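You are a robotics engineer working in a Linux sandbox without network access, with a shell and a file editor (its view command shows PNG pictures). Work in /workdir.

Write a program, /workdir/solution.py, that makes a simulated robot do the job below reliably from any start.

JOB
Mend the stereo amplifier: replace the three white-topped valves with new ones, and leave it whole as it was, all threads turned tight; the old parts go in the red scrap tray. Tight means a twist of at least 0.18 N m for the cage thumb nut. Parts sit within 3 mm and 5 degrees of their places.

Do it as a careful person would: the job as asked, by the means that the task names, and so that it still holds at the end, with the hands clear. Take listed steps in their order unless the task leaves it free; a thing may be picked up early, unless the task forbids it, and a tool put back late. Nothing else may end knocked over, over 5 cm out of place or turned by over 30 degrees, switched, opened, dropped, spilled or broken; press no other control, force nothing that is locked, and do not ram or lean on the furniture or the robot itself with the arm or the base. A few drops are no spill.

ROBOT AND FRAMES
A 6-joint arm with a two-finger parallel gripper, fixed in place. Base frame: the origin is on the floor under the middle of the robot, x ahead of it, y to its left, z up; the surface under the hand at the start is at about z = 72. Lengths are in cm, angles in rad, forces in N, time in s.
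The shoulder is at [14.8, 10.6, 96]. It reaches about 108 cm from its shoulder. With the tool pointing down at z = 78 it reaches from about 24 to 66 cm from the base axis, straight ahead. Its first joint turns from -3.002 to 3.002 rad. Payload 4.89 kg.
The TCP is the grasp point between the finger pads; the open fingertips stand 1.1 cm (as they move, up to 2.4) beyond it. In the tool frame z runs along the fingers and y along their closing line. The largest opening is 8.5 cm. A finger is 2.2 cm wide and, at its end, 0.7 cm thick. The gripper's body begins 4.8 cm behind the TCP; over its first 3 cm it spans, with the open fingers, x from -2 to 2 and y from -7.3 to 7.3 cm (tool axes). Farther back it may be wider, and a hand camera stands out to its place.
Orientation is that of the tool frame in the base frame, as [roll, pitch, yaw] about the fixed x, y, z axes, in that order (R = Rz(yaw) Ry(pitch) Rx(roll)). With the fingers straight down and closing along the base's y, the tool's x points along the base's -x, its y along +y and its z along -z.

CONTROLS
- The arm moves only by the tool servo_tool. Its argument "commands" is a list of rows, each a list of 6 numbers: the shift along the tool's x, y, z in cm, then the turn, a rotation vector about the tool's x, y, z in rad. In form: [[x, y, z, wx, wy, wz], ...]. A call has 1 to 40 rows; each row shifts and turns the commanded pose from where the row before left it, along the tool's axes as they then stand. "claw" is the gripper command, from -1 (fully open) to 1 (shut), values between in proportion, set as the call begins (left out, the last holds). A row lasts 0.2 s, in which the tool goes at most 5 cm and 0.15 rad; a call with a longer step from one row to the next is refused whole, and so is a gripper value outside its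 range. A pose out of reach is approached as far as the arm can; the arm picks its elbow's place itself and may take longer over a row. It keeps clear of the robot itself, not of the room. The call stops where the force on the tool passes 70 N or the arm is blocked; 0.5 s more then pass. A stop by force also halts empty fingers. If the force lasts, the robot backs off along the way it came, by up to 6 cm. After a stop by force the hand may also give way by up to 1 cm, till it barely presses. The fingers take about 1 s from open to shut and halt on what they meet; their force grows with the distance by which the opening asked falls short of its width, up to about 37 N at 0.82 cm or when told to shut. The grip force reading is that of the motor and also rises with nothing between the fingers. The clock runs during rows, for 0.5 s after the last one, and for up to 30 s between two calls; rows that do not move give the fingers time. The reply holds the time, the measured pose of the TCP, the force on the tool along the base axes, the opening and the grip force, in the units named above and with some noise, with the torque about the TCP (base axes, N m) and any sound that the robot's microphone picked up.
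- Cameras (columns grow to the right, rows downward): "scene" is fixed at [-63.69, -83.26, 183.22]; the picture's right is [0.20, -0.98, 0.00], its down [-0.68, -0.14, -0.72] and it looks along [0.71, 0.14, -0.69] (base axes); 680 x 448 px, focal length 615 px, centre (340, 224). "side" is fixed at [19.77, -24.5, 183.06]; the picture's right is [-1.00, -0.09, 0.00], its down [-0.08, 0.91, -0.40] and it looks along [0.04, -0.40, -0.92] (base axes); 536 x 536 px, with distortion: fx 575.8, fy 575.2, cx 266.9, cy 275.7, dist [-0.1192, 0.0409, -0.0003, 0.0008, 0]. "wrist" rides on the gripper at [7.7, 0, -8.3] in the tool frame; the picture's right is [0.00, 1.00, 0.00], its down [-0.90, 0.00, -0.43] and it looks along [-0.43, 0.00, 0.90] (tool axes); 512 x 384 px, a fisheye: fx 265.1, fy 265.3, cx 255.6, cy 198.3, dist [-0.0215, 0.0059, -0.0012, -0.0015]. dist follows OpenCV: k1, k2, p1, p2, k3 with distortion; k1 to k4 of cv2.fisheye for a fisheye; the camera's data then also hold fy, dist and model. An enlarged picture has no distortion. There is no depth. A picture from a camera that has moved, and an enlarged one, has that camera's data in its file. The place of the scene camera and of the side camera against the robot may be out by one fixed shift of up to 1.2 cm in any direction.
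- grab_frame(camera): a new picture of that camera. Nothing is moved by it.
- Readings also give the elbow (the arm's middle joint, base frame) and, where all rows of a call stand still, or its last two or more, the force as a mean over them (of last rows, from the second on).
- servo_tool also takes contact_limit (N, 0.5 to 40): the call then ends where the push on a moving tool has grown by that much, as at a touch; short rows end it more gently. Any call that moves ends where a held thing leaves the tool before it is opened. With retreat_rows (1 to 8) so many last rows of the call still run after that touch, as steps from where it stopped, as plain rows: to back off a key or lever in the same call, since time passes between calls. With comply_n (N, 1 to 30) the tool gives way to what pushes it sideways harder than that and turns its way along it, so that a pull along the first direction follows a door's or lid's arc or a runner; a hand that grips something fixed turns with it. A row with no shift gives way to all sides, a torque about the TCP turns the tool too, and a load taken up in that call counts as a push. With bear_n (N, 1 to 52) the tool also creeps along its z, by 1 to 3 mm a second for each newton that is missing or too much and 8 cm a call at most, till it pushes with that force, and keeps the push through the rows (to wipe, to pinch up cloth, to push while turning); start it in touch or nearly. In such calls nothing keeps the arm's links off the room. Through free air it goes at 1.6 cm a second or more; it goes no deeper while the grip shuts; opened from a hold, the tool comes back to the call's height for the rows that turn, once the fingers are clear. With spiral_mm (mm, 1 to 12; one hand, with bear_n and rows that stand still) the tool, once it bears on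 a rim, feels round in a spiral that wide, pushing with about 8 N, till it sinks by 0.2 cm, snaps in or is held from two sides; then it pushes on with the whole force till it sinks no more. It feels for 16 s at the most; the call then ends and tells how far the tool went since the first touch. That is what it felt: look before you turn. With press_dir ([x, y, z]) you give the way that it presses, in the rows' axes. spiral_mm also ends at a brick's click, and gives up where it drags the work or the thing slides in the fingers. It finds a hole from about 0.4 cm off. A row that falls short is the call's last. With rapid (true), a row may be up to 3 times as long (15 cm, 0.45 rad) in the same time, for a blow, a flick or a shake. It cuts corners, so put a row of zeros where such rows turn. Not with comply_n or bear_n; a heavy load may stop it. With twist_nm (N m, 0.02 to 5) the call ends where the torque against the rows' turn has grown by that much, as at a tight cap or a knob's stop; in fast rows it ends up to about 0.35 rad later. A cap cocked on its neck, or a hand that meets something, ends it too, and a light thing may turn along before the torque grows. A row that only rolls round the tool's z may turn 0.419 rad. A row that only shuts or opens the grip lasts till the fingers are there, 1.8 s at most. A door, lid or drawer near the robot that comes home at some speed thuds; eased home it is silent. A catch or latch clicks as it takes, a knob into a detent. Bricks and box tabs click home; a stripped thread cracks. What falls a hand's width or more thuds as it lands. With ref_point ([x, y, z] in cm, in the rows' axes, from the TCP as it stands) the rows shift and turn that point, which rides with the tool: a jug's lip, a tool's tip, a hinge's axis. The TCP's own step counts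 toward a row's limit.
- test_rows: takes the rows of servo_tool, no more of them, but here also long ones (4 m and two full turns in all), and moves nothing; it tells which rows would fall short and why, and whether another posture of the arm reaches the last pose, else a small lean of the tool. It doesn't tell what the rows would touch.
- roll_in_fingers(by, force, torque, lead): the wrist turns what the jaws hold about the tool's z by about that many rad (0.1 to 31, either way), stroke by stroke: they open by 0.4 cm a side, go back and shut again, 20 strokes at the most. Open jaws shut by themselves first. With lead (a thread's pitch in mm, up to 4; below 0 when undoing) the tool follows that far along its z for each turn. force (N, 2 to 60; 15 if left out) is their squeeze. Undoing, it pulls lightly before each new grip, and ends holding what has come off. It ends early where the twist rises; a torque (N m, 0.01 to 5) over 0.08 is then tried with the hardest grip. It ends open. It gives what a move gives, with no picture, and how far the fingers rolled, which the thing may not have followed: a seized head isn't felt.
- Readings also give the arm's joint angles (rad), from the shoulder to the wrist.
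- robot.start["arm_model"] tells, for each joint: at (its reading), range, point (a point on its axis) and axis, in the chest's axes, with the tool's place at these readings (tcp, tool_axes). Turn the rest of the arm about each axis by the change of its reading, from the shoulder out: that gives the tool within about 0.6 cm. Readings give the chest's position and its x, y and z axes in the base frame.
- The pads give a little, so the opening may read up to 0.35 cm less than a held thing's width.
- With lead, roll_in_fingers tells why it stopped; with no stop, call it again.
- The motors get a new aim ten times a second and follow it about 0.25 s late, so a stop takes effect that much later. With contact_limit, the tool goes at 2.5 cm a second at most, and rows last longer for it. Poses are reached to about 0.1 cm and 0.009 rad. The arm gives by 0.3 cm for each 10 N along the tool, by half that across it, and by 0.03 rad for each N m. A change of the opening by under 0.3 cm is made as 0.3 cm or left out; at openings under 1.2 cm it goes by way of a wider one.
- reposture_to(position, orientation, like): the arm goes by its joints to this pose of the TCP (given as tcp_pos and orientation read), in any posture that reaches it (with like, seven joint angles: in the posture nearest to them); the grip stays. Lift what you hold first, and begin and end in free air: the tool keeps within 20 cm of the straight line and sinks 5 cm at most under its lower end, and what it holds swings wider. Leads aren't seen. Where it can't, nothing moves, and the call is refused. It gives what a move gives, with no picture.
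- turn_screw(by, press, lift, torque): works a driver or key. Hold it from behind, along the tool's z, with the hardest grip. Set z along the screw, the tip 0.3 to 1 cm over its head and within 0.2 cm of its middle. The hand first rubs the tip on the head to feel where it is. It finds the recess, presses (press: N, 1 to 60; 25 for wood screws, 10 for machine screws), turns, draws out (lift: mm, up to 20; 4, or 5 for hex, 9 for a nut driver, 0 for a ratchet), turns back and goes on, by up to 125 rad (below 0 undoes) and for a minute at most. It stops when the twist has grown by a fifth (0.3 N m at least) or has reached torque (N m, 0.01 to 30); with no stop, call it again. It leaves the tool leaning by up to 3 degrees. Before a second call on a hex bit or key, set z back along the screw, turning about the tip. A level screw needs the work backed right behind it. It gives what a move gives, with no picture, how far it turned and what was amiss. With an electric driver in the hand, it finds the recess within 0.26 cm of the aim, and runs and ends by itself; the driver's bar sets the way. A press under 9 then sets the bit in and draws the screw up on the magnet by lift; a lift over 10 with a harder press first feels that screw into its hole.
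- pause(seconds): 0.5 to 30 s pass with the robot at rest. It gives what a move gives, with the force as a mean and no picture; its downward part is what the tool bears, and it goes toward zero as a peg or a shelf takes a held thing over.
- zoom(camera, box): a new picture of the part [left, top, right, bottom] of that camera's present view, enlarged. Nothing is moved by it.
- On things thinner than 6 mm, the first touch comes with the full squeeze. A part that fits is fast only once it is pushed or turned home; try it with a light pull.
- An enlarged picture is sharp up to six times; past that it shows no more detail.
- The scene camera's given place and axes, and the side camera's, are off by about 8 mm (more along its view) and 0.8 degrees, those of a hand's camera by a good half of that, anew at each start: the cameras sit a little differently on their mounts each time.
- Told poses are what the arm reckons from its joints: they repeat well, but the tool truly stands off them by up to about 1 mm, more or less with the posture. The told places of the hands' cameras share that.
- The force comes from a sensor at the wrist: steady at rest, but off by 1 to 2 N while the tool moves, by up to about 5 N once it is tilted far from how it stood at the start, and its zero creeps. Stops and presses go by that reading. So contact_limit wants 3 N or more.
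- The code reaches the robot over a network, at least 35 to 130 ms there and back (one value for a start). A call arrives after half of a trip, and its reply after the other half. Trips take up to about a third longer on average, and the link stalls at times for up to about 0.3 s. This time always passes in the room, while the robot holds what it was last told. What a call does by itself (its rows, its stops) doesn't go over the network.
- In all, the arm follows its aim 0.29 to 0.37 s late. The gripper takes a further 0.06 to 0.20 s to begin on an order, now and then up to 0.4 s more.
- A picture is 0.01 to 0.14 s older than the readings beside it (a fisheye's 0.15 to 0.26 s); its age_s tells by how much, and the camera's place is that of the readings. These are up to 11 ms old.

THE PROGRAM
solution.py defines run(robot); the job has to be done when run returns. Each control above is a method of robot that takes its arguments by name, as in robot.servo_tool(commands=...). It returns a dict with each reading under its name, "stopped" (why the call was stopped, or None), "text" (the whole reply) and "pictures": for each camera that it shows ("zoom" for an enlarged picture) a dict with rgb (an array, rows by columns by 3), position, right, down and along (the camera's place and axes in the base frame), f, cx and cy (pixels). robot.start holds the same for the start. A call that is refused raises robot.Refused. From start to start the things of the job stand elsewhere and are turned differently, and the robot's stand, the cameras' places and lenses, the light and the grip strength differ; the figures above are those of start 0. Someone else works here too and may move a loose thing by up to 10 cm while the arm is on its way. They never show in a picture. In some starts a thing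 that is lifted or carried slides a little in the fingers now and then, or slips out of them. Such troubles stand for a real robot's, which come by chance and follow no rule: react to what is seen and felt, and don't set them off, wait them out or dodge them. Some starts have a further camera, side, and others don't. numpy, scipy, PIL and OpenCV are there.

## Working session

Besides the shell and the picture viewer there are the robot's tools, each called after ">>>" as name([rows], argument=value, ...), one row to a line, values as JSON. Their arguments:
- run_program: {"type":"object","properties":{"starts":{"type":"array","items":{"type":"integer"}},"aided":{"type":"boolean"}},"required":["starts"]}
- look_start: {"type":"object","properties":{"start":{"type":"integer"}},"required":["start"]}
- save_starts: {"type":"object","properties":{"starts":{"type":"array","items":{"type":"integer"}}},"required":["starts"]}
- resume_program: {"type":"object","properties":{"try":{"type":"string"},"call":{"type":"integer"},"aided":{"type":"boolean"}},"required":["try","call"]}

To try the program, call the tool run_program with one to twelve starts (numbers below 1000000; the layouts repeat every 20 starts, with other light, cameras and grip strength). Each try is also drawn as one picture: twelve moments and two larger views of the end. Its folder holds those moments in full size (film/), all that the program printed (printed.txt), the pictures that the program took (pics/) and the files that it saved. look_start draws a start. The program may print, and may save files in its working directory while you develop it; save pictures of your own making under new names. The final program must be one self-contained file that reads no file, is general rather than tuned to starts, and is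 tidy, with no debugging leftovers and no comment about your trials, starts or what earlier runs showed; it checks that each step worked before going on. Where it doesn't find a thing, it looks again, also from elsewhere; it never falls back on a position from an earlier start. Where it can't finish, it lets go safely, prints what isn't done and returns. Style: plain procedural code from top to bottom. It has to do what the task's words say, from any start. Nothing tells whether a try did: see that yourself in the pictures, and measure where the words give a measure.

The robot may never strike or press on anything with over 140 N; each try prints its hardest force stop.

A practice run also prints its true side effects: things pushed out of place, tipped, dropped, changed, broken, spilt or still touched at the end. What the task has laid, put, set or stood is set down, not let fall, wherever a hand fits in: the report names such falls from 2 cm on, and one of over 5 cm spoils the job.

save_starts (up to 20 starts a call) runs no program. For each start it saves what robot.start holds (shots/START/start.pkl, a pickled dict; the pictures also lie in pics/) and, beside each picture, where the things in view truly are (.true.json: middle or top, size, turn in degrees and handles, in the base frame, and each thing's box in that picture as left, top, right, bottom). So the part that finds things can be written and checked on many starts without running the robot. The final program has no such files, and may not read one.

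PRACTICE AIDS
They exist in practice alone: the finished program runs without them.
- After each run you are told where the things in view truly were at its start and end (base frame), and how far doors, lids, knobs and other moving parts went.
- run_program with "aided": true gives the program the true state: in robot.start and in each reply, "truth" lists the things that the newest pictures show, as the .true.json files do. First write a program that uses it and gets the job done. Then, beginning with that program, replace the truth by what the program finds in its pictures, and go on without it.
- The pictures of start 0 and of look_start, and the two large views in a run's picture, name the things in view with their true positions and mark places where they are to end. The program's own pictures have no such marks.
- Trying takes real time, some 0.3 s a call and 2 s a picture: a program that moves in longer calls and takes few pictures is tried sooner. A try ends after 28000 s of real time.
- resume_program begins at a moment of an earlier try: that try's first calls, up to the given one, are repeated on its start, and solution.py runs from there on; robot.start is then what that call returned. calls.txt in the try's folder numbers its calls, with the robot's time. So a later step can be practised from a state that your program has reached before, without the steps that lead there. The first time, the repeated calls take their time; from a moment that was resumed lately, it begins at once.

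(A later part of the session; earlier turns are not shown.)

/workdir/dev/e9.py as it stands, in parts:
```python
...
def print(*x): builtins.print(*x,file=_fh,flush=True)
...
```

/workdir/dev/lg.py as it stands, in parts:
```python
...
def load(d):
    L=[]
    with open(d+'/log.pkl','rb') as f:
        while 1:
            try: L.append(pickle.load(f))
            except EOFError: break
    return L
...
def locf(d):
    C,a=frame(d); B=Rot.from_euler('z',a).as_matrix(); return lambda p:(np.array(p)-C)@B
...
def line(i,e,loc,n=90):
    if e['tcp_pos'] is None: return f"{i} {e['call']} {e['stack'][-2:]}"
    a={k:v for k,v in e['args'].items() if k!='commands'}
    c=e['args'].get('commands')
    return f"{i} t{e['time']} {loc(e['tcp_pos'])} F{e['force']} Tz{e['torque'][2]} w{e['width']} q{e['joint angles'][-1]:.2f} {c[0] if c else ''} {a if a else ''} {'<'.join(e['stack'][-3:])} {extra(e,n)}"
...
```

```bash
cd /workdir && cat src/b_vision.py
```

```text
# ---------------------------------------------------------------- pictures

def turned(yaw):
    return Rotation.from_euler('z', yaw).as_matrix()


def at(pose, x, y, z):
    """The point (x, y, z) of a thing, in the base frame."""
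    return pose[:3] + turned(pose[3]) @ np.array([x, y, z], float)


def within(pose, points):
    """Base-frame points in a thing's own frame."""
    return (points - pose[:3]) @ turned(pose[3])


def view_of(picture, mount=np.zeros(6)):
    """A picture with its camera's place; mount corrects that by a turn and a shift in the camera's axes."""
    axes = np.array([picture['right'], picture['down'], picture['along']], float).T
    return dict(picture, eye=picture['position'] + axes @ mount[3:],
                axes=axes @ Rotation.from_rotvec(mount[:3]).as_matrix())


def pixels(view, points):
    x, y, z = np.moveaxis((points - view['eye']) @ view['axes'], -1, 0)
    k = view.get('dist')
    if view.get('model') == 'fisheye':
        radius = np.hypot(x, y) + 1e-9
        angle = np.arctan2(radius, z)
        scale = angle * np.polyval([*k[::-1], 1], angle ** 2) / radius
    else:
        scale = 1 / np.maximum(z, 1e-3)
        if k is not None:
            square = np.minimum((x * x + y * y) * scale ** 2, 1)
            scale = scale * (1 + k[0] * square + k[1] * square ** 2)
    return view['f'] * x * scale + view['cx'], view.get('fy', view['f']) * y * scale + view['cy']


def sample(view, image, points, border=cv2.BORDER_REPLICATE):
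    """The image's values at a two-dimensional array of points."""
    u, v = pixels(view, points)
    return cv2.remap(image, u.astype(np.float32), v.astype(np.float32), cv2.INTER_LINEAR, borderMode=border)


def level_grid(centre, half, step, axes=np.eye(3)):
    ticks = np.arange(-round(half / step), round(half / step) + 1) * step
    x, y = np.meshgrid(ticks, ticks)
    return centre + x[..., None] * axes[:, 0] + y[..., None] * axes[:, 1]


def softened(view, image, point, blur):
    """The image blurred by so many cm at that point."""
    return cv2.GaussianBlur(image, (0, 0), max(blur * view['f'] / np.linalg.norm(point - view['eye']), 0.5))


def tones(rgb):
    """Brightness and two hues, on scales where light and colour cast only add a constant."""
    r, g, b = np.moveaxis(np.log(np.asarray(rgb, np.float32) + 12), -1, 0)
    return np.stack([(r + g + b) / 3, 1.5 * (r - g), 1.5 * (g - b)], -1)


# ---------------------------------------------------------------- finding shapes

def skin(shape, spacing):
    """Points on a shape and on the board round it, with their tones."""
    low, high = np.min([box[0:4:2] for box in shape], 0) - 3, np.max([box[1:4:2] for box in shape], 0) + 3
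    points, colours = [], []
    for box in [(low[0], high[0], low[1], high[1], 0, 0, BEIGE)] + [box for box in shape if box[6]]:
        ends = np.reshape(box[:6], (3, 2))
        ticks = [np.linspace(a, b, 2 * int(np.ceil((b - a) / spacing)) + 1)[1::2] for a, b in ends]
        for axis, side in ((0, 0), (0, 1), (1, 0), (1, 1), (2, 1)):
            if axis == 2 or ends[2, 1] - ends[2, 0] > 1:
                face = [[ends[axis, side] + 0.02 * (side - 0.5)] if i == axis else ticks[i] for i in range(3)]
                points += np.stack(np.meshgrid(*face), -1).reshape(-1, 3).tolist()
                colours += [np.multiply(box[6], 1 if axis == 2 else 0.75)] * (len(points) - len(colours))
    return np.array(points), tones(colours)


def unhidden(shape, points, eye):
    """Which points are not covered by the shape itself, seen from eye."""
    ends = np.array([box[:6] for box in shape], float).reshape(-1, 3, 2)
    cuts = (ends[None] - points[:, None, :, None]) / (eye - points + 1e-9)[:, None, :, None]
    enter, leave = cuts.min(3).max(2), cuts.max(3).min(2)
    return ~((enter < leave) & (leave > 0)).any(1)


def likeness(view, image, points, wanted, poses):
    """For each pose, the share of the shape's pattern that the picture shows there."""
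    cos, sin = np.cos(poses[:, 3:]), np.sin(poses[:, 3:])
    x, y, z = points.T
    placed = np.stack([cos * x - sin * y + poses[:, :1], sin * x + cos * y + poses[:, 1:2], z + poses[:, 2:3]], -1)
    seen = sample(view, image, placed, cv2.BORDER_CONSTANT)
    seen = seen - seen.mean(1, keepdims=True)
    wanted = wanted - wanted.mean(0)
    power = (wanted ** 2).sum()
    return np.einsum('ijk,jk->i', seen, wanted) / np.sqrt(power * np.maximum((seen ** 2).sum((1, 2)), power / 4))


def refine_shape(view, image, shape, surface, pose):
    points, wanted = surface
    moves = np.stack(np.meshgrid([0, -1, 1], [0, -1, 1], [0], [0, -0.08, 0.08]), -1).reshape(-1, 4)
    for step in (1.5, 0.7, 0.3, 0.12):
        shown = unhidden(shape, points, within(pose, view['eye']))
        soft = softened(view, image, pose[:3], 0.15 + step / 2)
        for _ in range(6):
            scores = likeness(view, soft, points[shown], wanted[shown], pose + step * moves)
            pose = pose + step * moves[scores.argmax()]
            if scores.argmax() == 0:
                break
    return scores.max(), pose


def find_shape(view, shape, centre, reach, yaws=np.arange(-np.pi, np.pi, np.pi / 12)):
    """Score and pose of the best match of a shape that stands within reach of centre."""
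    image = tones(view['rgb'])
    soft = softened(view, image, centre, 1.2)
    places = level_grid(centre, reach, 2.5).reshape(-1, 3)
    places = places[np.linalg.norm(places - centre, axis=1) <= reach]
    points, wanted = skin(shape, 2.5)
    guesses = []
    for yaw in yaws:
        shown = unhidden(shape, points, within(np.r_[centre, yaw], view['eye']))
        poses = np.c_[places, np.full(len(places), yaw)]
        scores = likeness(view, soft, points[shown], wanted[shown], poses)
        guesses.append((scores.max(), poses[scores.argmax()]))
    guesses.sort(key=lambda guess: -guess[0])
    surface = skin(shape, 0.8)
    return max((refine_shape(view, image, shape, surface, pose) for _, pose in guesses[:6]), key=lambda fit: fit[0])


# ---------------------------------------------------------------- finding circles

def ring_map(view, image, centre, reach, step, ring, axes):
    """For each place round centre, the share of a circle's outline that shows as an edge."""
    radius, height = ring
    margin = int(radius / step) + 4
    grid = level_grid(centre + height * axes[:, 2], (round(reach / step) + margin) * step, step, axes)
    level = sample(view, image, grid)
    dx, dy = (cv2.Sobel(level, cv2.CV_32F, *order) / 8 for order in ((1, 0), (0, 1)))
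    power = (dx * dx + dy * dy).sum(-1) + 0.02 ** 2
    x, y = np.meshgrid(*[np.arange(-margin, margin + 1)] * 2)
    band = np.exp(-0.5 * (np.hypot(x, y) - radius / step) ** 2)
    twice = 2 * np.arctan2(y, x)
    share = sum(cv2.filter2D(edge.sum(-1) / power, -1, band * wave / band.sum())
                for edge, wave in ((dx * dx - dy * dy, np.cos(twice)), (2 * dx * dy, np.sin(twice))))
    return share[margin:-margin, margin:-margin]


def ring_edge(view, image, centre, ring, axes, span):
    """The points of the sharpest edge near a circle, relative to its centre in its plane."""
    radius, height = ring
    angles = np.linspace(0, 2 * np.pi, 72, endpoint=False)
    spokes = np.c_[np.cos(angles), np.sin(angles)]
    radii = radius + np.linspace(-span, span, 25)
    profile = sample(view, image, centre + height * axes[:, 2] + radii[:, None] * (spokes @ axes[:, :2].T)[:, None])
    slope = np.linalg.norm(profile[:, 4:] - profile[:, :-4], axis=-1)
    peak = slope.argmax(1)
    good = (peak > 0) & (peak < slope.shape[1] - 1) & (slope.max(1) > 0.02)
    return (radii[2:-2][peak, None] * spokes)[good]


def find_rings(view, rings, guess, reach, heights=(0,), axes=np.eye(3)):
    """Score and centre of the best set of coaxial circles near guess, trying these changes of height."""
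    step = max(0.03, reach / 120, np.linalg.norm(guess - view['eye']) / view['f'])
    image = softened(view, np.log(view['rgb'].astype(np.float32) + 25), guess, 0.6 * step)
    score, centre = -1, guess
    for height in heights:
        ray = guess - view['eye']
        middle = guess + ray * height / (ray @ axes[:, 2])
        share = np.mean([ring_map(view, image, middle, reach, step, ring, axes) for ring in rings], 0)
        if share.max() > score:
            score, centre = share.max(), level_grid(middle, reach, step, axes).reshape(-1, 3)[share.argmax()]
    for span in (0.04 + 2 * step, 0.03 + step):
        edges = [ring_edge(view, image, centre, ring, axes, span) for ring in rings]
        if sum(map(len, edges)) < 20:
            return 0, centre
        fit = least_squares(lambda c: np.concatenate([np.linalg.norm(edge - c[:2], axis=1) - radius
                                                      for edge, radius in zip(edges, c[2:])]),
                            [0, 0, *[ring[0] for ring in rings]], loss='cauchy', f_scale=0.015)
        centre = centre + axes[:, :2] @ fit.x[:2]
        rings = [(radius, ring[1]) for radius, ring in zip(fit.x[2:], rings)]
    DBG['rings'] = [round(r[0], 3) for r in rings]  #D
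    return score, centre


def fit_mount(sightings, points, height=None):
    """The wrist camera's mount and the points that agree best with its (picture, index, point seen) sightings."""
    rays = [(view['eye'], view['axes'], np.array([view['right'], view['down'], view['along']]).T, view['position'],
             index, seen) for view, index, seen in sightings]

    def errors(guess):
        turn, found = Rotation.from_rotvec(guess[:3]).as_matrix(), guess[6:].reshape(-1, 3)
        misses = []
        for eye, axes, told, position, index, seen in rays:
            ray = told @ turn @ axes.T @ (seen - eye)
            misses += list(np.cross(found[index] - position - told @ guess[3:6], ray / np.linalg.norm(ray)) / 0.015)
        level = found[:, 2] - (found[:, 2].mean() if height is None else height)
        return np.r_[misses, guess[:3] / 0.012, guess[3:6] / 0.5, level / 0.04]

    fit = least_squares(errors, np.r_[np.zeros(6), np.ravel(points)], x_scale=np.r_[[0.01] * 3, [0.3] * (3 + np.size(points))])
    fit = least_squares(errors, fit.x, loss='soft_l1', f_scale=2.0, x_scale='jac')
    miss = np.linalg.norm(fit.fun[:3 * len(rays)].reshape(-1, 3), axis=1) * 0.015
    return fit.x[:6], fit.x[6:].reshape(-1, 3), miss
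```

```bash
cd /workdir && cat dev/xlib.py dev/e8.py dev/proxy.py dev/off.py
```

```text
import numpy as np, cv2, pickle, json, time
from scipy.spatial.transform import Rotation as Rot
S={'n':0}
KNOWN=('time','tcp_pos','orientation','force','torque','width','finger_force','joint angles','elbow','joints allow','chest')
def extra(r): return [l[:60] for l in r['text'].split('\n') if not l.startswith(KNOWN)]
def note(r,tag=''):
    S['r']=r; S['p']=np.array(r['tcp_pos'],float); S['R']=Rot.from_euler('xyz',r['orientation']).as_matrix()
    if tag: print(tag,r['time'],'p',loc(S['p']).round(2).tolist(),'tilt',S['R'][:2,2].round(3).tolist(),'F',r['force'],'T',r['torque'],'w',r['width'],r['finger_force'],'q6',r['joint angles'][-1],*extra(r))
    return r
def sync(free=True):
    e=S['p']-S['ap']; S['ap']=S['p']-np.clip(e,-.07,.07)
    w=Rot.from_matrix(S['R']@S['aR'].T).as_rotvec(); S['aR']=Rot.from_rotvec(-np.clip(w,-.0055,.0055)).as_matrix()@S['R']
def reset(): S['ap']=S['p'].copy(); S['aR']=S['R'].copy()
def servo(robot,rows,tag='',free=True,**k):
    rows=[[float(v) for v in r] for r in rows]
    p0=S['ap'].copy()
    r=robot.servo_tool(commands=rows,**k)
    for row in rows:
        S['ap']=S['ap']+S['aR']@np.array(row[:3]); S['aR']=S['aR']@Rot.from_rotvec(row[3:]).as_matrix()
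    note(r,tag or ('STOP' if r['stopped'] else ''))
    if r['stopped']:
        d=S['ap']-p0
        if np.linalg.norm(d)>1e-3: d/=np.linalg.norm(d); S['ap']=p0+d*((S['p']-p0)@d)
        w=Rot.from_matrix(S['aR'].T@S['R']).as_rotvec(); S['aR']=S['aR']@Rot.from_rotvec([0,0,w[2]*(abs(w[2])>.02)]).as_matrix()
    elif free: sync()
    return r
def down(a):
    return np.array([[np.cos(a),np.sin(a),0],[np.sin(a),-np.cos(a),0],[0,0,-1.]]).T
def rows_to(p,R,step=4.5,turn=0.14):
    p0,R0=S['ap'],S['aR']
    w=Rot.from_matrix(R0.T@R).as_rotvec()
    n=int(max(1,np.ceil(np.linalg.norm(p-p0)/step),np.ceil(np.linalg.norm(w)/turn)))
    return [[*((R0@Rot.from_rotvec(w*i/n).as_matrix()).T@(p-p0)/n),*(w/n)] for i in range(n)]
def go(robot,p,R=None,step=4.5,still=0,tag='',**k):
    p=np.array(p,float); R=S['aR'] if R is None else R
    rows=rows_to(p,R,step)+[[0.]*6]*still
    while len(rows)>40:
        r=servo(robot,rows[:40],**k); rows=rows[40:]
        if r['stopped']: return r
    return servo(robot,rows,tag,**k)
def spin(robot,by,dz=0,**k):
    n=int(np.ceil(abs(by)/.4)); return servo(robot,[[0,0,dz/n,0,0,by/n]]*n,**k)
def keep(pic,name):
    pickle.dump((pic,S['p'],S['R']),open(name+'.pkl','wb'))
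    cv2.imwrite(name+'.png',pic['rgb'][:,:,::-1])
def grab(robot,name,cam='wrist'):
    r=robot.grab_frame(camera=cam); S['g']=r; keep(r['pictures'][cam],name); return r['pictures'][cam]
def project(pic,P):
    d=np.atleast_2d(P)-pic['position']
    x,y,z=d@pic['right'],d@pic['down'],d@pic['along']
    fy=pic.get('fy',pic['f'])
    if pic.get('model')=='fisheye':
        r=np.hypot(x,y); t=np.arctan2(r,z); k=pic['dist']
        td=t*(1+k[0]*t**2+k[1]*t**4+k[2]*t**6+k[3]*t**8)
        u,v=x*td/r,y*td/r
    else: u,v=x/z,y/z
    return np.stack([pic['f']*u+pic['cx'],fy*v+pic['cy']],-1)
def zoom(robot,name,box,cam='wrist'):
    r=robot.zoom(camera=cam,box=[int(b) for b in box]); p=r['pictures']['zoom']; keep(p,name); S['g']=r
    return p
def zoom_at(robot,name,P,half=43):
    pic=dict(S['wr']); 
    pic['position']=S['p']+S['R']@S['cp']
    for k in('right','down','along'): pic[k]=S['R']@S['c'+k]
    u,v=project(pic,np.array(P,float))[0]
    u=np.clip(u,half,512-half); v=np.clip(v,half,384-half)
    return zoom(robot,name,[u-half,v-half,u+half,v+half])
def zoom_fix(robot,name,P,cam='scene',half=57):
    pic=robot.grab_frame(camera=cam)['pictures'][cam]; u,v=project(pic,np.array(P,float))[0]
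    h,w=pic['rgb'].shape[:2]; u=np.clip(u,half,w-half); v=np.clip(v,half,h-half)
    return zoom(robot,name,[u-half,v-half,u+half,v+half],cam)
def init(robot):
    note(robot.start,'start'); reset()
    w=robot.start.get('pictures',{}).get('wrist') or robot.grab_frame(camera='wrist')['pictures']['wrist']
    S['wr']=w; S['cp']=S['R'].T@(w['position']-S['p'])
    for k in('right','down','along'): S['c'+k]=S['R'].T@w[k]
def claw(w): return float(np.clip(1-2*w/8.5,-1,1))
def grip(robot,c,n=1,tag=''): return servo(robot,[[0.]*6]*n,tag,free=False,claw=c)
def truth(robot,words=('valve','nut'),cam='wrist'):
    r=robot.grab_frame(camera=cam)
    for t in r['truth'] if isinstance(r['truth'],list) else r['truth']['things']:
        if words is None or any(w in t['name'] for w in words): print('   T',t['name'],loc(np.array(t.get('centre',t.get('top')))).round(2).tolist(),t.get('yaw'),t.get('tilt'),t.get('foot_top_z'))
C=np.array([22.63,-60.81,0]); a=np.radians(-135)
ex=np.array([np.cos(a),np.sin(a),0]); ey=np.array([-np.sin(a),np.cos(a),0]); ez=np.array([0,0,1.])
W=lambda x,y,z:C+x*ex+y*ey+z*ez
loc=lambda p:np.array([(p-C)@ex,(p-C)@ey,p[2]])
import builtins
_fh=open('dbg.txt','a')
def print(*x): builtins.print(*x,file=_fh,flush=True)
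def things(robot,cam='scene'):
    T=robot.grab_frame(camera=cam)['truth']; return T if isinstance(T,list) else T['things']
def where(robot,word,P,cam='wrist'):
    c=[np.array(t.get('centre',t.get('top'))) for t in things(robot,cam) if word in t['name']]
    if not c: return P
    c=min(c,key=lambda q:np.linalg.norm((q-P)[:2]))
    if np.linalg.norm((c-P)[:2])>.25: print('MOVED',word,loc(P).round(1),loc(c).round(1)); return c
    return P
def turn_to(robot,R):
    d=Rot.from_matrix(S['aR'].T@R).as_rotvec()[2]; q=S['r']['joint angles'][-1]
    if abs(q+d)>2.9: d-=np.sign(d)*2*np.pi
    if abs(d)>.2: spin(robot,d)
def nadir(robot,name,P,z,R,half=50):
    turn_to(robot,R); go(robot,np.array([P[0],P[1],z])-7.7*R[:,0],R,still=1); zoom_at(robot,name,P,half)
def unscrew(robot,x):
    go(robot,W(x,0,100),FR,claw=claw(4.2))
    q=S['r']['joint angles'][-1]
    spin(robot,2.85-q)
    go(robot,W(x,0,92.4),still=1)
    for i in range(12):
        grip(robot,1)
        spin(robot,-5.7,-.09,free=False)
        f0=S['r']['force'][2]
        if i>=5:
            r=servo(robot,[[0,0,-.25,0,0,0],[0]*6,[0]*6],'pull',free=False)
            if r['force'][2]-f0>-2.5 : break
            servo(robot,[[0,0,.25,0,0,0]],free=False)
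        grip(robot,claw(3.8))
        spin(robot,5.7,S['ap'][2]-(92.4+.09*(i+1)))
    servo(robot,[[0,0,-.5,0,0,0]]*8,contact_limit=6)
    spin(robot,q-S['r']['joint angles'][-1])
def put(robot,p,z,name,w=4.2):
    go(robot,W(*p,S['ap'][2]),still=1); zoom(robot,name,[186,140,326,280]); things(robot,'wrist'); go(robot,W(*p,z+1))
    go(robot,W(*p,z-1),step=.1,contact_limit=4,tag='put'); grip(robot,claw(w)); go(robot,W(*p,102))
def pull(robot,x):
    go(robot,W(x,0,103),LF,claw=claw(5)); go(robot,W(x,0,91)); go(robot,W(x,0,87.5),step=.5,contact_limit=5)
    grip(robot,1,2,'grip'); go(robot,W(x,0,90),step=.2,tag='pull'); go(robot,W(x,0,103)); things(robot,'wrist')
def lay(robot,x,tilt,name):
    t=np.radians(tilt)
    R=Rot.from_rotvec(ex*t).as_matrix()@down(a+np.pi/2)
    go(robot,W(x,8,103)); go(robot,W(x,8,97),down(a+np.pi/2),still=1); grab(robot,name+'t')
    T=where(robot,'scrap',W(30,11.5,0))
    tcp=W(x,15.5,75.2+.8*np.sin(t))-7.4*R[:,2]+(T-W(30,11.5,0))*[1,1,0]
    go(robot,tcp+[0,0,8],R,tag='tilt')
    go(robot,tcp+[0,0,1]); go(robot,tcp-[0,0,1],step=.1,contact_limit=4,tag='lay'); things(robot,'wrist')
    grip(robot,claw(4.5),3,'open'); go(robot,S['ap']-3*R[:,2]+[0,0,2]); go(robot,S['ap']+[0,0,12]); go(robot,W(x,8,103),down(a+np.pi/2))
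    go(robot,W(x,8,103),LF)
def new(robot,xh,x,name):
    go(robot,W(xh,11.5,103),LF,claw=claw(5)); nadir(robot,name+'n',W(xh,11.5,82),92,LF); P=where(robot,'mirror',W(xh,11.5,0))*[1,1,0]
    go(robot,P+[0,0,92]); go(robot,P+[0,0,86]); go(robot,P+[0,0,82.7],step=.5,contact_limit=5)
    grip(robot,1,2,'grip'); zoom(robot,name+'r',[186,140,326,280]); go(robot,P+[0,0,85],step=.2,tag='take'); go(robot,P+[0,0,103])
    nadir(robot,name+'s',W(x,0,80.2),101,LF); things(robot,'wrist')
    go(robot,W(x,0,101)); go(robot,W(x,0,90),still=1,tag='over'); things(robot,'wrist'); zoom(robot,name+'b',[186,140,326,280])
    go(robot,W(x,0,86),step=.1,contact_limit=4,tag='touch')
    for i in range(12):
        r=servo(robot,[[0,0,.1,0,0,0]]*2+[[0]*6]*2,'push',free=False)
        if r['force'][2]>30 or 'snap' in r['text']: break
    things(robot,'wrist')
    grip(robot,claw(5)); go(robot,W(x,0,103))
def screw(robot,p,x,name):
    go(robot,W(*p,103),FR,claw=claw(4.5),still=1); grab(robot,name+'w'); nadir(robot,name+'n',W(*p,76.2),88,FR); P=where(robot,'nut',W(*p,0))*[1,1,0]
    go(robot,P+[0,0,88]); go(robot,P+[0,0,77.3]); grip(robot,1,1,'grip'); go(robot,P+[0,0,100]); nadir(robot,name+'s',W(x,0,91.4),97,FR); go(robot,W(x,0,97))
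    q=S['r']['joint angles'][-1]; spin(robot,-2.85-q)
    go(robot,W(x,0,95),still=1); things(robot,'wrist'); zoom(robot,name+'h',[206,190,306,290])
    go(robot,W(x,0,92),step=.1,contact_limit=4,tag='touch')
    for i in range(12):
        servo(robot,[[0,0,.1,0,0,0]],free=False)
        r=spin(robot,5.7,.09,free=False,tag='turn',twist_nm=.12)
        if r['stopped']: break
        grip(robot,claw(3.8)); spin(robot,-5.7,-.1); grip(robot,1)
    for i in range(10):
        r=servo(robot,[[0,0,0,0,0,.01]]+[[0]*6]*2,'tight',free=False)
        if abs(r['torque'][2])>(.35 if x<0 else .6): break
    grip(robot,claw(4.5),tag='open'); go(robot,W(x,0,100)); spin(robot,q-S['r']['joint angles'][-1])
def run(robot):
    global C,a,ex,ey,FR,LF
    T=robot.start['truth']; T=T if isinstance(T,list) else T['things']
    cage=[t for t in T if t['name']=='valve cage'][0]
    a=np.radians(cage['yaw']); C=np.array([*(np.round(np.array(cage['centre'][:2])/.70711)*.70711),0])
    ex=np.array([np.cos(a),np.sin(a),0]); ey=np.array([-np.sin(a),np.cos(a),0])
    init(robot); json.dump({'C':C.tolist(),'a':a},open('frame.json','w'))
    FR=down(a-np.pi/2); LF=down(a+np.pi)
    turn_to(robot,FR); go(robot,W(0,2,115),FR,still=1); grab(robot,'survey')
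    n=0
    for x,z,ang,off in ((-10.8,99,-np.pi/2,7.7),(-10.8,97,-np.pi/2+2,0),(-10.8,97,-np.pi/2-1.7,0),(0,104,-np.pi/2,3),(10.8,97,-np.pi/2-1.7,0),(10.8,97,-np.pi/2+2,0),(10.8,99,-np.pi/2,7.7)):
        R=down(a+ang); turn_to(robot,R)
        go(robot,W(x,0,z)-off*R[:,0],R,still=1,tag='cal')
        for xx in ((x,) if x else (-10.8,10.8)):
            zoom_at(robot,'cal%d'%n,W(xx,0,91.3),50); n+=1
    go(robot,W(10.8,0,96),claw=1); go(robot,W(10.8,0,92),step=.1,contact_limit=4,tag='feel'); go(robot,W(10.8,0,100))
    for x,p,nm in ((-10.8,(20,-8),'pa'),(10.8,(26,-8),'pb')):
        unscrew(robot,x); go(robot,W(x,0,100),FR); put(robot,p,77.3,nm)
    nadir(robot,'hole',W(10.8,0,90),99,FR)
    go(robot,W(0,0,100),LF); go(robot,W(0,0,93.2)); grip(robot,1); grab(robot,'cage0')
    go(robot,W(0,0,107),step=.5,contact_limit=8,tag='lift'); grab(robot,'cage1'); put(robot,(-28.5,-5),88,'cage2')
    go(robot,W(0,2,115),FR,still=1); grab(robot,'survey2')
    for i,x in enumerate((-6.9,-2.3,2.3,6.9)): nadir(robot,'top%d'%i,W(x,0,88),99,LF)
    for x,xt,n in ((-6.9,35,'f0'),(-2.3,30,'f1'),(6.9,25,'f2')):
        pull(robot,x); lay(robot,xt,57,n)
    go(robot,W(0,2,115),FR,still=1); grab(robot,'survey3')
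    for xh,x,n in ((-23.5,6.9,'g0'),(-29,-2.3,'g1'),(-34.5,-6.9,'g2')):
        new(robot,xh,x,n)
    go(robot,W(-25,2,115),FR,still=1); grab(robot,'survey4')
    for i,x in enumerate((-10.8,10.8)): nadir(robot,'phole%d'%i,W(-28.5+x,-5,84.7),96,FR)
    P=where(robot,'valve cage',W(-28.5,-5,0))*[1,1,0]
    go(robot,P+[0,0,103],LF); go(robot,P+[0,0,88]); grip(robot,1); go(robot,P+[0,0,107],step=2); go(robot,W(0,0,107),step=2,still=1); grab(robot,'cage3')
    go(robot,W(0,0,96),step=.5,contact_limit=5,tag='cage',still=1); grab(robot,'cage4')
    go(robot,W(0,0,92),step=.15,contact_limit=5,tag='cage'); grip(robot,claw(4)); go(robot,W(0,0,100))
    screw(robot,(20,-8),-10.8,'na')
    screw(robot,(26,-8),10.8,'nb')
    go(robot,W(0,2,115),FR,still=1); grab(robot,'survey5')


# ---- development wrapper (not part of the final program) ----
import pickle as _pk, traceback as _tb, sys as _sys
_LOG = []
_WORDS = ('valve', 'nut', 'scrap', 'amp', 'tray')
def _keep(name, k, r):
    e = {q: r.get(q) for q in ('time', 'tcp_pos', 'orientation', 'force', 'torque', 'width', 'finger_force', 'joint angles', 'stopped', 'text')}
    e['call'] = name
    e['args'] = {q: (v if q != 'commands' else (len(v), np.round(np.sum(v, 0), 3).tolist())) for q, v in k.items()}
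    f = _sys._getframe(2); st = []
    while f is not None and len(st) < 8 and f.f_code.co_name != 'run':
        st.append('%s:%d' % (f.f_code.co_name, f.f_lineno)); f = f.f_back
    e['stack'] = st
    T = r.get('truth')
    if T is not None:
        T = T if isinstance(T, list) else T['things']
        e['truth'] = [{q: t[q] for q in t if q != 'box'} for t in T if any(w in t['name'] for w in _WORDS)]
    e['pics'] = {c: {q: v for q, v in p.items() if q != 'rgb'} for c, p in (r.get('pictures') or {}).items()}
    _LOG.append(e)
    with open('log.pkl', 'ab') as fh: _pk.dump(e, fh)
class _Proxy:
    def __init__(s, robot): s._r = robot; s.start = robot.start; s.Refused = robot.Refused
    def __getattr__(s, name):
        f = getattr(s._r, name)
        def g(**k):
            r = f(**k); _keep(name, k, r); return r
        return g
_run = run
def run(robot):
    _keep('start', {}, robot.start)
    _run(_Proxy(robot))
import sys,pickle,glob,time; sys.path.insert(0,'/workdir/dev')
DBG={}
exec(open('/workdir/src/a_head.py').read()); exec(open('/workdir/src/b_vision.py').read())
from lg import frame
def true(d):
    C,a=frame(d); return np.r_[C[:2],74.8,a]
def pk(d,n): return pickle.load(open(f'{d}/{n}.pkl','rb'))
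DIRS=sorted(glob.glob('/workdir/runs/008_start*'))+sorted(glob.glob('/workdir/runs/009_start*'))
wrap=lambda a:(a+np.pi)%(2*np.pi)-np.pi
```

```bash
cd /workdir && cat dev/t2.py dev/t3.py dev/t4.py dev/t5.py dev/lg.py dev/mont.py; ls runs/009_start7 | tr '\n' ' '
```

```text
from off import *
np.set_printoptions(precision=2,suppress=True,linewidth=200)
M={}
for d in DIRS:
    T=true(d); obs=[]; out=[]
    for n in range(8):
        pic,p,R=pk(d,f'cal{n}'); v=view_of(pic); k=int(n>=4)
        sc,c=find_rings(v,NUT_RINGS,at(T,STUD_X[k],0,16.5),1.5,np.arange(-1.2,1.3,.4))
        obs.append((v,k,c)); out.append(f"{sc:.2f}")
    m,P,miss=fit_mount(obs,[at(T,x,0,16.5) for x in STUD_X],91.3)
    obs=[]; out=[]; rr=[]
    for n in range(8):
        pic,p,R=pk(d,f'cal{n}'); v=view_of(pic,m); k=int(n>=4)
        sc,c=find_rings(v,NUT_RINGS,P[k],.3)
        obs.append((v,k,c)); out.append(sc); rr.append(DBG['rings'])
    m,P,miss=fit_mount(obs,P,91.3); M[d]=(m,P)
    print(d[-11:],'sc',np.round([min(out),max(out)],2),'r',np.mean(rr,0).round(3),np.std(rr,0).round(3),'mount',np.r_[m[:3]*100,m[3:]].round(2),'miss',(miss.max()*10).round(2),'err mm',(10*(within(T,P)-[[-10.8,0,16.5],[10.8,0,16.5]]))[:,:2].ravel().round(1))
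pickle.dump(M,open('mounts.pkl','wb'))
from off import *
np.set_printoptions(precision=2,suppress=True,linewidth=200)
M=pickle.load(open('mounts.pkl','rb'))
good=[d for d in DIRS if '009' in d and not d.endswith(('t6','t17'))]
def amp(d):
    P=M[d][1]; e=P[1]-P[0]; return np.r_[P.mean(0)-[0,0,16.5],np.arctan2(e[1],e[0])]
for name,rings,pt in [('top0',VALVE_RINGS,(-6.9,0,13.8)),('top1',VALVE_RINGS,(-2.3,0,13.8)),('top2',VALVE_RINGS,(2.3,0,13.8)),('top3',VALVE_RINGS,(6.9,0,13.8)),
   ('g0n',VALVE_RINGS,(-23.5,11.5,9)),('g2n',VALVE_RINGS,(-34.5,11.5,9)),('g0s',SOCKET_RINGS,(6.9,0,5.4)),('g1s',SOCKET_RINGS,(-2.3,0,5.4)),('g2s',SOCKET_RINGS,(-6.9,0,5.4)),
   ('hole',STUD_RINGS,(10.8,0,16.6)),('nas',STUD_RINGS,(-10.8,0,16.6)),('hole',HOLE_RINGS,(10.8,0,15.1)),('phole0',HOLE_RINGS,(-39.3,-5,9.9)),('phole1',HOLE_RINGS,(-17.7,-5,9.9)),('nan',NUT_RINGS,(20,-8,1.4)),('nbn',NUT_RINGS,(26,-8,1.4))]:
    S=[];E=[];Rr=[]
    for d in good:
        A=amp(d); v=view_of(pk(d,name)[0],M[d][0]); sc,c=find_rings(v,rings,at(A,*pt),.8); S.append(sc); E.append((within(A,c)-pt)[:2]*10); Rr.append(DBG['rings'])
    print(name,'sc',np.round([min(S),max(S)],2),'r',np.median(Rr,0),np.std(Rr,0).round(3),'err mm mean',np.mean(E,0),'sd',np.std(E,0),'max',np.abs(E).max().round(1))
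for name,shape,pt,reach in [('survey',CLOSED_AMPLIFIER,(0,0),20),('survey2',OPEN_AMPLIFIER,(0,0),20),('survey3',OPEN_AMPLIFIER,(0,0),20),('survey',TRAY,(30,11.5),45),('survey3',TRAY,(30,11.5),15),('survey',HOLDER,(-29,11.5),45),('survey4',CAGE,(-28.5,-5),15),('survey2',CAGE,(-28.5,-5),15),('survey5',CAGE,(-28.5,-5),15),('survey5',HOLDER,(-29,11.5),45)]:
    S=[];E=[]
    for d in good:
        A=amp(d); v=view_of(pk(d,name)[0],M[d][0]); sc,p=find_shape(v,shape,at(A,*(pt if reach<40 else (0,0)),0),reach); S.append(sc); E.append([*(within(A,p[:3])[:2]-pt),np.degrees(wrap(2*(p[3]-A[3]))/2)])
    print(name,len(shape),'sc',np.round(S,2),'err mean',np.mean(E,0),'sd',np.std(E,0))
from off import *
M=pickle.load(open('mounts.pkl','rb'))
ims=[]
for d in DIRS[::2]:
    A=true(d); v=view_of(pk(d,'survey')[0],M[d][0])
    g=level_grid(A[:3],55,.4,turned(A[3]))[80:-70]
    rgb=sample(v,v['rgb'],g); t=cv2.GaussianBlur(tones(rgb),(0,0),1)
    ref=np.median(sample(v,tones(v['rgb']),np.array([[at(A,x,-9,0) for x in range(-14,15)]]))[0],0)
    dd=t-ref
    hue=np.hypot(dd[...,1],dd[...,2])
    m=np.dstack([np.clip(hue*600,0,255),np.clip(-dd[...,0]*200,0,255),(hue<.16)*(dd[...,0]>-.6)*255]).astype(np.uint8)
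    ims.append(np.hstack([rgb,m])[::-1])
ims=ims[:9]
im=np.vstack([np.hstack(ims[i:i+3]) for i in (0,3,6)]); cv2.imwrite('../v/a.png',im[:,:,::-1]); print(im.shape)
from off import *
M=pickle.load(open('mounts.pkl','rb'))
good=[d for d in DIRS if '009' in d and not d.endswith(('t6','t17'))]
def arc(view,p,R,radius,z,x0,span=.5):
    a=np.linspace(-.9,.9,31); xs=np.arange(-span,span+.001,.01)+x0; ys=np.arange(-.2,.21,.02)
    sh=np.stack(np.meshgrid(xs,ys),-1).reshape(-1,1,2)
    im=cv2.GaussianBlur(np.log(view['rgb'].astype(np.float32).mean(2)+25),(0,0),1)
    f=lambda r:sample(view,im,p+R[:,2]*z+(sh+r*np.c_[np.cos(a),np.sin(a)])@R[:,:2].T)
    s=np.clip(f(radius+.04)-f(radius-.04),-.3,.3).mean(1); return s.max(),sh[s.argmax(),0]
for rad,z,nm in ((1.55,6.7,'g1b'),(1.5,6.7,'g1b'),(1.6,6.7,'g1b'),(1.45,6.7,'g1b'),(1.5,.9,'g1b'),(1.45,.9,'g1b'),(1.4,.9,'g1b'),(1.55,.9,'g1b'),(1.45,.9,'g2r'),(1.55,6.7,'g2r')):
    o=[]
    for d in good:
        pic,p,R=pk(d,nm); s,c=arc(view_of(pic,M[d][0]),p,R,rad,z,0); o.append([s,*c])
    o=np.array(o); print(rad,z,nm,'s',o[:,0].mean().round(3),o[:,0].min().round(2),'x',o[:,1].round(2),'y',o[:,2].round(2))
import pickle, json, sys, numpy as np
from scipy.spatial.transform import Rotation as Rot
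np.set_printoptions(precision=2,suppress=True,linewidth=220)
KNOWN=('time','tcp_pos','orientation','force','torque','width','finger_force','joint angles','elbow','joints allow','chest','mean force')
def load(d):
    L=[]
    with open(d+'/log.pkl','rb') as f:
        while 1:
            try: L.append(pickle.load(f))
            except EOFError: break
    return L
import glob
def frame(d):
    s=int(d.split('start')[-1].strip('/'))%20
    T=[t for f in glob.glob(f'/workdir/shots/{s}/pics/*.true.json') for t in json.load(open(f))['things']]
    cage=[t for t in T if t['name']=='valve cage'][0]
    return np.array([*(np.round(np.array(cage['centre'][:2])/.70711)*.70711),0]),np.radians(cage['yaw'])
def locf(d):
    C,a=frame(d); B=Rot.from_euler('z',a).as_matrix(); return lambda p:(np.array(p)-C)@B
def extra(e,n=90): return ' | '.join(l[:n] for l in (e['text'] or '').split('\n') if l and not l.startswith(KNOWN))
def line(i,e,loc,n=90):
    if e['tcp_pos'] is None: return f"{i} {e['call']} {e['stack'][-2:]}"
    a={k:v for k,v in e['args'].items() if k!='commands'}
    c=e['args'].get('commands')
    return f"{i} t{e['time']} {loc(e['tcp_pos'])} F{e['force']} Tz{e['torque'][2]} w{e['width']} q{e['joint angles'][-1]:.2f} {c[0] if c else ''} {a if a else ''} {'<'.join(e['stack'][-3:])} {extra(e,n)}"
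if __name__=='__main__':
    d=sys.argv[1]; L=load(d); loc=locf(d)
    a,b=int(sys.argv[2]),int(sys.argv[3])
    for i in range(a,min(b,len(L))):
        print(line(i,L[i],loc))
        if len(sys.argv)>4:
            for t in L[i].get('truth',[]):
                if sys.argv[4] in t['name']: print('      ',t['name'],loc(t.get('centre',t.get('top'))),t.get('yaw'),t.get('tilt'))
import sys
from PIL import Image, ImageDraw
out,cols,size=sys.argv[1],int(sys.argv[2]),int(sys.argv[3]); fs=sys.argv[4:]
ims=[Image.open(f).convert('RGB') for f in fs]
ims=[im.resize((size,int(size*im.height/im.width)),Image.LANCZOS) for im in ims]
h=max(im.height for im in ims); rows=(len(ims)+cols-1)//cols
W=Image.new('RGB',(cols*size,rows*h))
for i,im in enumerate(ims):
    ImageDraw.Draw(im).text((3,3),fs[i].split('/')[-1] if len(set(f.split('/')[-1] for f in fs))>1 else fs[i],fill=(255,255,0)); W.paste(im,((i%cols)*size,(i//cols)*h))
W.save(out)
cage0.pkl cage0.png cage1.pkl cage1.png cage2.pkl cage2.png cage3.pkl cage3.png cage4.pkl cage4.png cal0.pkl cal0.png cal1.pkl cal1.png cal2.pkl cal2.png cal3.pkl cal3.png cal4.pkl cal4.png cal5.pkl cal5.png cal6.pkl cal6.png cal7.pkl cal7.png calls.txt dbg.txt f0t.pkl f0t.png f1t.pkl f1t.png f2t.pkl f2t.png film film.png frame.json g0b.pkl g0b.png g0n.pkl g0n.png g0r.pkl g0r.png g0s.pkl g0s.png g1b.pkl g1b.png g1n.pkl g1n.png g1r.pkl g1r.png g1s.pkl g1s.png g2b.pkl g2b.png g2n.pkl g2n.png g2r.pkl g2r.png g2s.pkl g2s.png hole.pkl hole.png log.pkl nah.pkl nah.png nan.pkl nan.png nas.pkl nas.png naw.pkl naw.png nbh.pkl nbh.png nbn.pkl nbn.png nbs.pkl nbs.png nbw.pkl nbw.png pa.pkl pa.png pb.pkl pb.png phole0.pkl phole0.png phole1.pkl phole1.png pics printed.txt solution.py survey.pkl survey.png survey2.pkl survey2.png survey3.pkl survey3.png survey4.pkl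 survey4.png survey5.pkl survey5.png top0.pkl top0.png top1.pkl top1.png top2.pkl top2.png top3.pkl top3.png 
```

```bash
cd /workdir && d=runs/009_start7; python3 dev/mont.py v/a.png 4 400 $d/survey.png $d/survey2.png $d/survey3.png $d/survey4.png $d/top0.png $d/top2.png $d/g0n.png $d/g0r.png $d/g0s.png $d/g0b.png $d/cage3.png $d/cage4.png $d/nan.png $d/nas.png $d/nah.png $d/f0t.png
```

```text
(no output)
```

View /workdir/v/a.png

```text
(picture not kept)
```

```bash
cd /workdir && python3 - <<'E'
import pickle,numpy as np
for s in (0,6,15):
    S=pickle.load(open(f'shots/{s}/start.pkl','rb'))
    if s==0: print([k for k in S]); print(S['arm_model'].keys() if isinstance(S['arm_model'],dict) else type(S['arm_model'])); print(str(S['arm_model'])[:700]); print({k:(type(v).__name__) for k,v in S['pictures']['wrist'].items()})
    print(S['tcp_pos'],S['joint angles'],S.get('chest position'),S.get('chest axes'))
E
ls runs | tr '\n' ' '; for d in runs/010*; do echo $d; grep -h tight $d/dbg.txt | awk '{for(i=1;i<=NF;i++) if($i=="T") printf "%s ", $(i+3)}' | tr -d ']' | cut -c1-400; echo; done
```

```text
['stopped', 'text', 'time', 'tcp_pos', 'orientation', 'force', 'torque', 'width', 'finger_force', 'joint angles', 'elbow', 'chest position', 'chest axes', 'pictures', 'arm_model']
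dict_keys(['at', 'range', 'point', 'axis', 'slides', 'tcp', 'tool_axes'])
{'at': [-0.69429, 0.19164, 0.0, 1.47323, 1.66312, 1.57097, -0.69499], 'range': [[-2.96706, 2.96706], [-1.65806, 1.95477], [0.0, 0.0], [0.03491, 2.86234], [-1.15192, 4.76475], [-2.96706, 2.96706], [-3.05433, 3.05433]], 'point': [[6.0, 0.0, 0.0], [14.83, 10.61, 0.0], [14.83, 10.61, 0.0], [12.67, -4.64, 41.72], [42.67, -29.61, 38.03], [50.79, -19.85, 38.03], [58.46, -26.24, 28.02]], 'axis': [[0.0, 0.0, 1.0], [0.6398, 0.7686, 0.0], [0.0, 0.0, 0.0], [0.6398, 0.7686, 0.0], [-0.6398, -0.7686, 0.0], [-0.7686, 0.6398, 0.0019], [-0.0015, 0.0011, -1.0]], 'slides': [False, False, False, False, False, False, False], 'tcp': [58.44, -26.22, 13.81], 'tool_axes': [[-1.0, -0.0007, 0.0015], [-0.0007, 1.0, 0.00
{'position': 'ndarray', 'right': 'ndarray', 'down': 'ndarray', 'along': 'ndarray', 'f': 'float', 'cx': 'float', 'cy': 'float', 'fy': 'float', 'dist': 'ndarray', 'model': 'str', 'age_s': 'float', 'rgb': 'ndarray'}
[58.46, -26.23, 109.79] [-0.695, 0.192, 0.0, 1.473, 1.663, 1.571, -0.695] [-0.01, -0.02, 96.0] [[1.0, 0.0002, 0.0], [-0.0002, 1.0, 0.0], [0.0, 0.0, 1.0]]
[7.29, -55.58, 113.21] [-1.791, 0.112, 0.0, 1.48, 1.592, 1.571, -1.791] [-0.01, -0.0, 95.99] [[1.0, 0.0002, 0.0], [-0.0002, 1.0, 0.0], [0.0, 0.0, 1.0]]
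[35.34, 43.44, 113.28] [0.719, 0.035, 0.0, 1.56, 1.595, 1.571, 0.717] [-0.02, -0.01, 96.01] [[1.0, 0.0, 0.0], [0.0, 1.0, 0.0], [0.0, 0.0, 1.0]]
002_start0 003_start0 004_start0 005_start0 006_start0 007_start0 008_start1 008_start10 008_start15 008_start18 008_start2 008_start3 008_start5 008_start8 009_start11 009_start12 009_start13 009_start14 009_start16 009_start17 009_start4 009_start6 009_start7 009_start9 010_start16 010_start7 011_start4 012_start0 runs/010_start16

runs/010_start7
```

```bash
cd /workdir && python3 - <<'E'
import sys; sys.path.insert(0,'dev')
from lg import *
for s in (7,9,16):
    d=f'runs/009_start{s}'; L=load(d); loc=locf(d)
    idx=[i for i,e in enumerate(L) if any(x.startswith('new:') for x in e['stack']) and e['call']=='servo_tool']
    k=[i for i in idx if L[i]['args'].get('contact_limit')==4][0]
    for i in range(k,k+6):
        if L[i]['call']=='servo_tool': print(s,line(i,L[i],loc,50)[:150])
print(set(str(e['stopped'])[:100] for s in (4,6,7,9,13,16,17) for e in load(f'runs/009_start{s}')))
E
```

```text
7 218 t378.6 [ 6.85  0.04 88.18] F[-0.3, 0.5, 0.7] Tz-0.02 w3.12 q0.93 40 {'contact_limit': 4} servo:17<go:40<new:143 stopped in row 22: the force on th
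7 219 t380.1 [ 6.86  0.05 88.18] F[-0.4, 1.2, 4.6] Tz-0.03 w3.12 q0.93 4  servo:17<new:145 
7 220 t381.5 [ 6.86  0.05 88.13] F[-0.1, 1.7, 7.0] Tz-0.02 w3.07 q0.93 4  servo:17<new:145 
7 221 t382.9 [ 6.86  0.04 88.07] F[-0.3, 2.4, 10.7] Tz-0.02 w3.07 q0.93 4  servo:17<new:145 
7 222 t384.4 [ 6.85  0.03 87.93] F[-0.1, 3.0, 13.0] Tz-0.01 w3.07 q0.93 4  servo:17<new:145 
7 223 t385.8 [ 6.86  0.03 87.92] F[-0.2, 3.7, 15.5] Tz-0.03 w3.07 q0.93 4  servo:17<new:145 
9 218 t392.8 [ 6.9   0.01 88.23] F[0.2, -0.2, 1.2] Tz0.0 w3.08 q0.97 40 {'contact_limit': 4} servo:17<go:40<new:143 stopped in row 21: the force on the 
9 219 t394.4 [ 6.91  0.02 88.22] F[-0.3, 0.4, 4.1] Tz0.01 w3.08 q0.97 4  servo:17<new:145 
9 220 t395.9 [ 6.92  0.01 88.18] F[-0.1, 1.1, 7.5] Tz0.01 w3.08 q0.97 4  servo:17<new:145 
9 221 t397.5 [ 6.93  0.01 88.1 ] F[-0.4, 1.6, 10.9] Tz-0.01 w3.08 q0.97 4  servo:17<new:145 
9 222 t399.0 [ 6.94  0.02 88.08] F[-0.3, 2.1, 13.3] Tz0.0 w3.08 q0.97 4  servo:17<new:145 
9 223 t400.6 [ 6.94  0.02 87.96] F[-0.3, 2.7, 15.9] Tz0.01 w3.08 q0.97 4  servo:17<new:145 
16 218 t380.5 [ 6.94  0.09 88.18] F[0.7, 0.0, 0.7] Tz-0.01 w3.12 q0.82 40 {'contact_limit': 4} servo:17<go:40<new:143 stopped in row 21: the force on the
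16 219 t382.0 [ 6.93  0.07 88.18] F[0.6, -0.3, 3.5] Tz-0.01 w3.12 q0.81 4  servo:17<new:145 
16 220 t383.5 [ 6.91  0.06 88.1 ] F[0.7, 0.3, 5.9] Tz0.0 w3.08 q0.81 4  servo:17<new:145 
16 221 t385.0 [ 6.91  0.06 88.05] F[0.6, 0.9, 10.0] Tz-0.01 w3.08 q0.81 4  servo:17<new:145 
16 222 t386.4 [ 6.93  0.05 88.04] F[1.1, -0.3, 11.5] Tz0.0 w3.08 q0.81 4  servo:17<new:145 
16 223 t387.9 [ 6.95  0.07 87.93] F[0.5, 1.9, 14.5] Tz-0.03 w3.08 q0.81 4  servo:17<new:145 
{'stopped in row 12: the torque grew by the amount asked; the commanded pose is now the measured one', 'stopped in row 23: the force on the tool changed by as much as was asked; the commanded pose now lie', 'stopped in row 3: the force on the tool changed by as much as was asked; the commanded pose now lies', 'None', 'stopped in row 4: the force on the tool passed its limit at 87 N (the readings are from after the st', 'stopped in row 4: the force on the tool passed its limit at 78 N (the readings are from after the st', 'stopped in row 24: the force on the tool changed by as much as was asked; the commanded pose now lie', 'stopped in row 5: the force on the tool passed its limit at 82 N (the readings are from after the st', 'stopped in row 4: the force on the tool passed its limit at 70 N (the readings are from after the st', 'stopped in row 20: the force on the tool passed its limit at 70 N (the readings are from after the s', 'stopped in row 16: the force on the tool changed by as much as was asked; the commanded pose now lie', 'stopped in row 5: the force on the tool changed by as much as was asked; the commanded pose now lies', 'stopped in row 18: the force on the tool changed by as much as was asked; the commanded pose now lie', 'stopped in row 12: the force on the tool changed by as much as was asked; the commanded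 pose now lie', 'stopped in row 13: the force on the tool changed by as much as was asked; the commanded pose now lie', 'stopped in row 25: the force on the tool changed by as much as was asked; the commanded pose now lie', 'stopped in row 11: the torque grew by the amount asked; the commanded pose is now the measured one', 'stopped in row 14: the force on the tool changed by as much as was asked; the commanded pose now lie', 'stopped in row 21: the force on the tool changed by as much as was asked; the commanded pose now lie', 'stopped in row 15: the force on the tool changed by as much as was asked; the commanded pose now lie', 'stopped in row 11: the force on the tool changed by as much as was asked; the commanded pose now lie', 'stopped in row 22: the force on the tool changed by as much as was asked; the commanded pose now lie', 'stopped in row 10: the force on the tool changed by as much as was asked; the commanded pose now lie', 'stopped in row 3: the held thing left the tool; the commanded pose is now the measured one', 'stopped in row 1: the held thing left the tool; the commanded pose is now the measured one', 'stopped in row 15: the torque grew by the amount asked; the commanded pose is now the measured one', 'stopped in row 19: the force on the tool changed by as much as was asked; the commanded pose now lie', 'stopped in row 26: the force on the tool changed by as much as was asked; the commanded pose now lie', 'stopped in row 4: the force on the tool changed by as much as was asked; the commanded pose now lies', 'stopped in row 9: the force on the tool changed by as much as was asked; the commanded pose now lies', 'stopped in row 8: the force on the tool changed by as much as was asked; the commanded pose now lies', 'stopped in row 20: the force on the tool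 changed by as much as was asked; the commanded pose now lie'}
```

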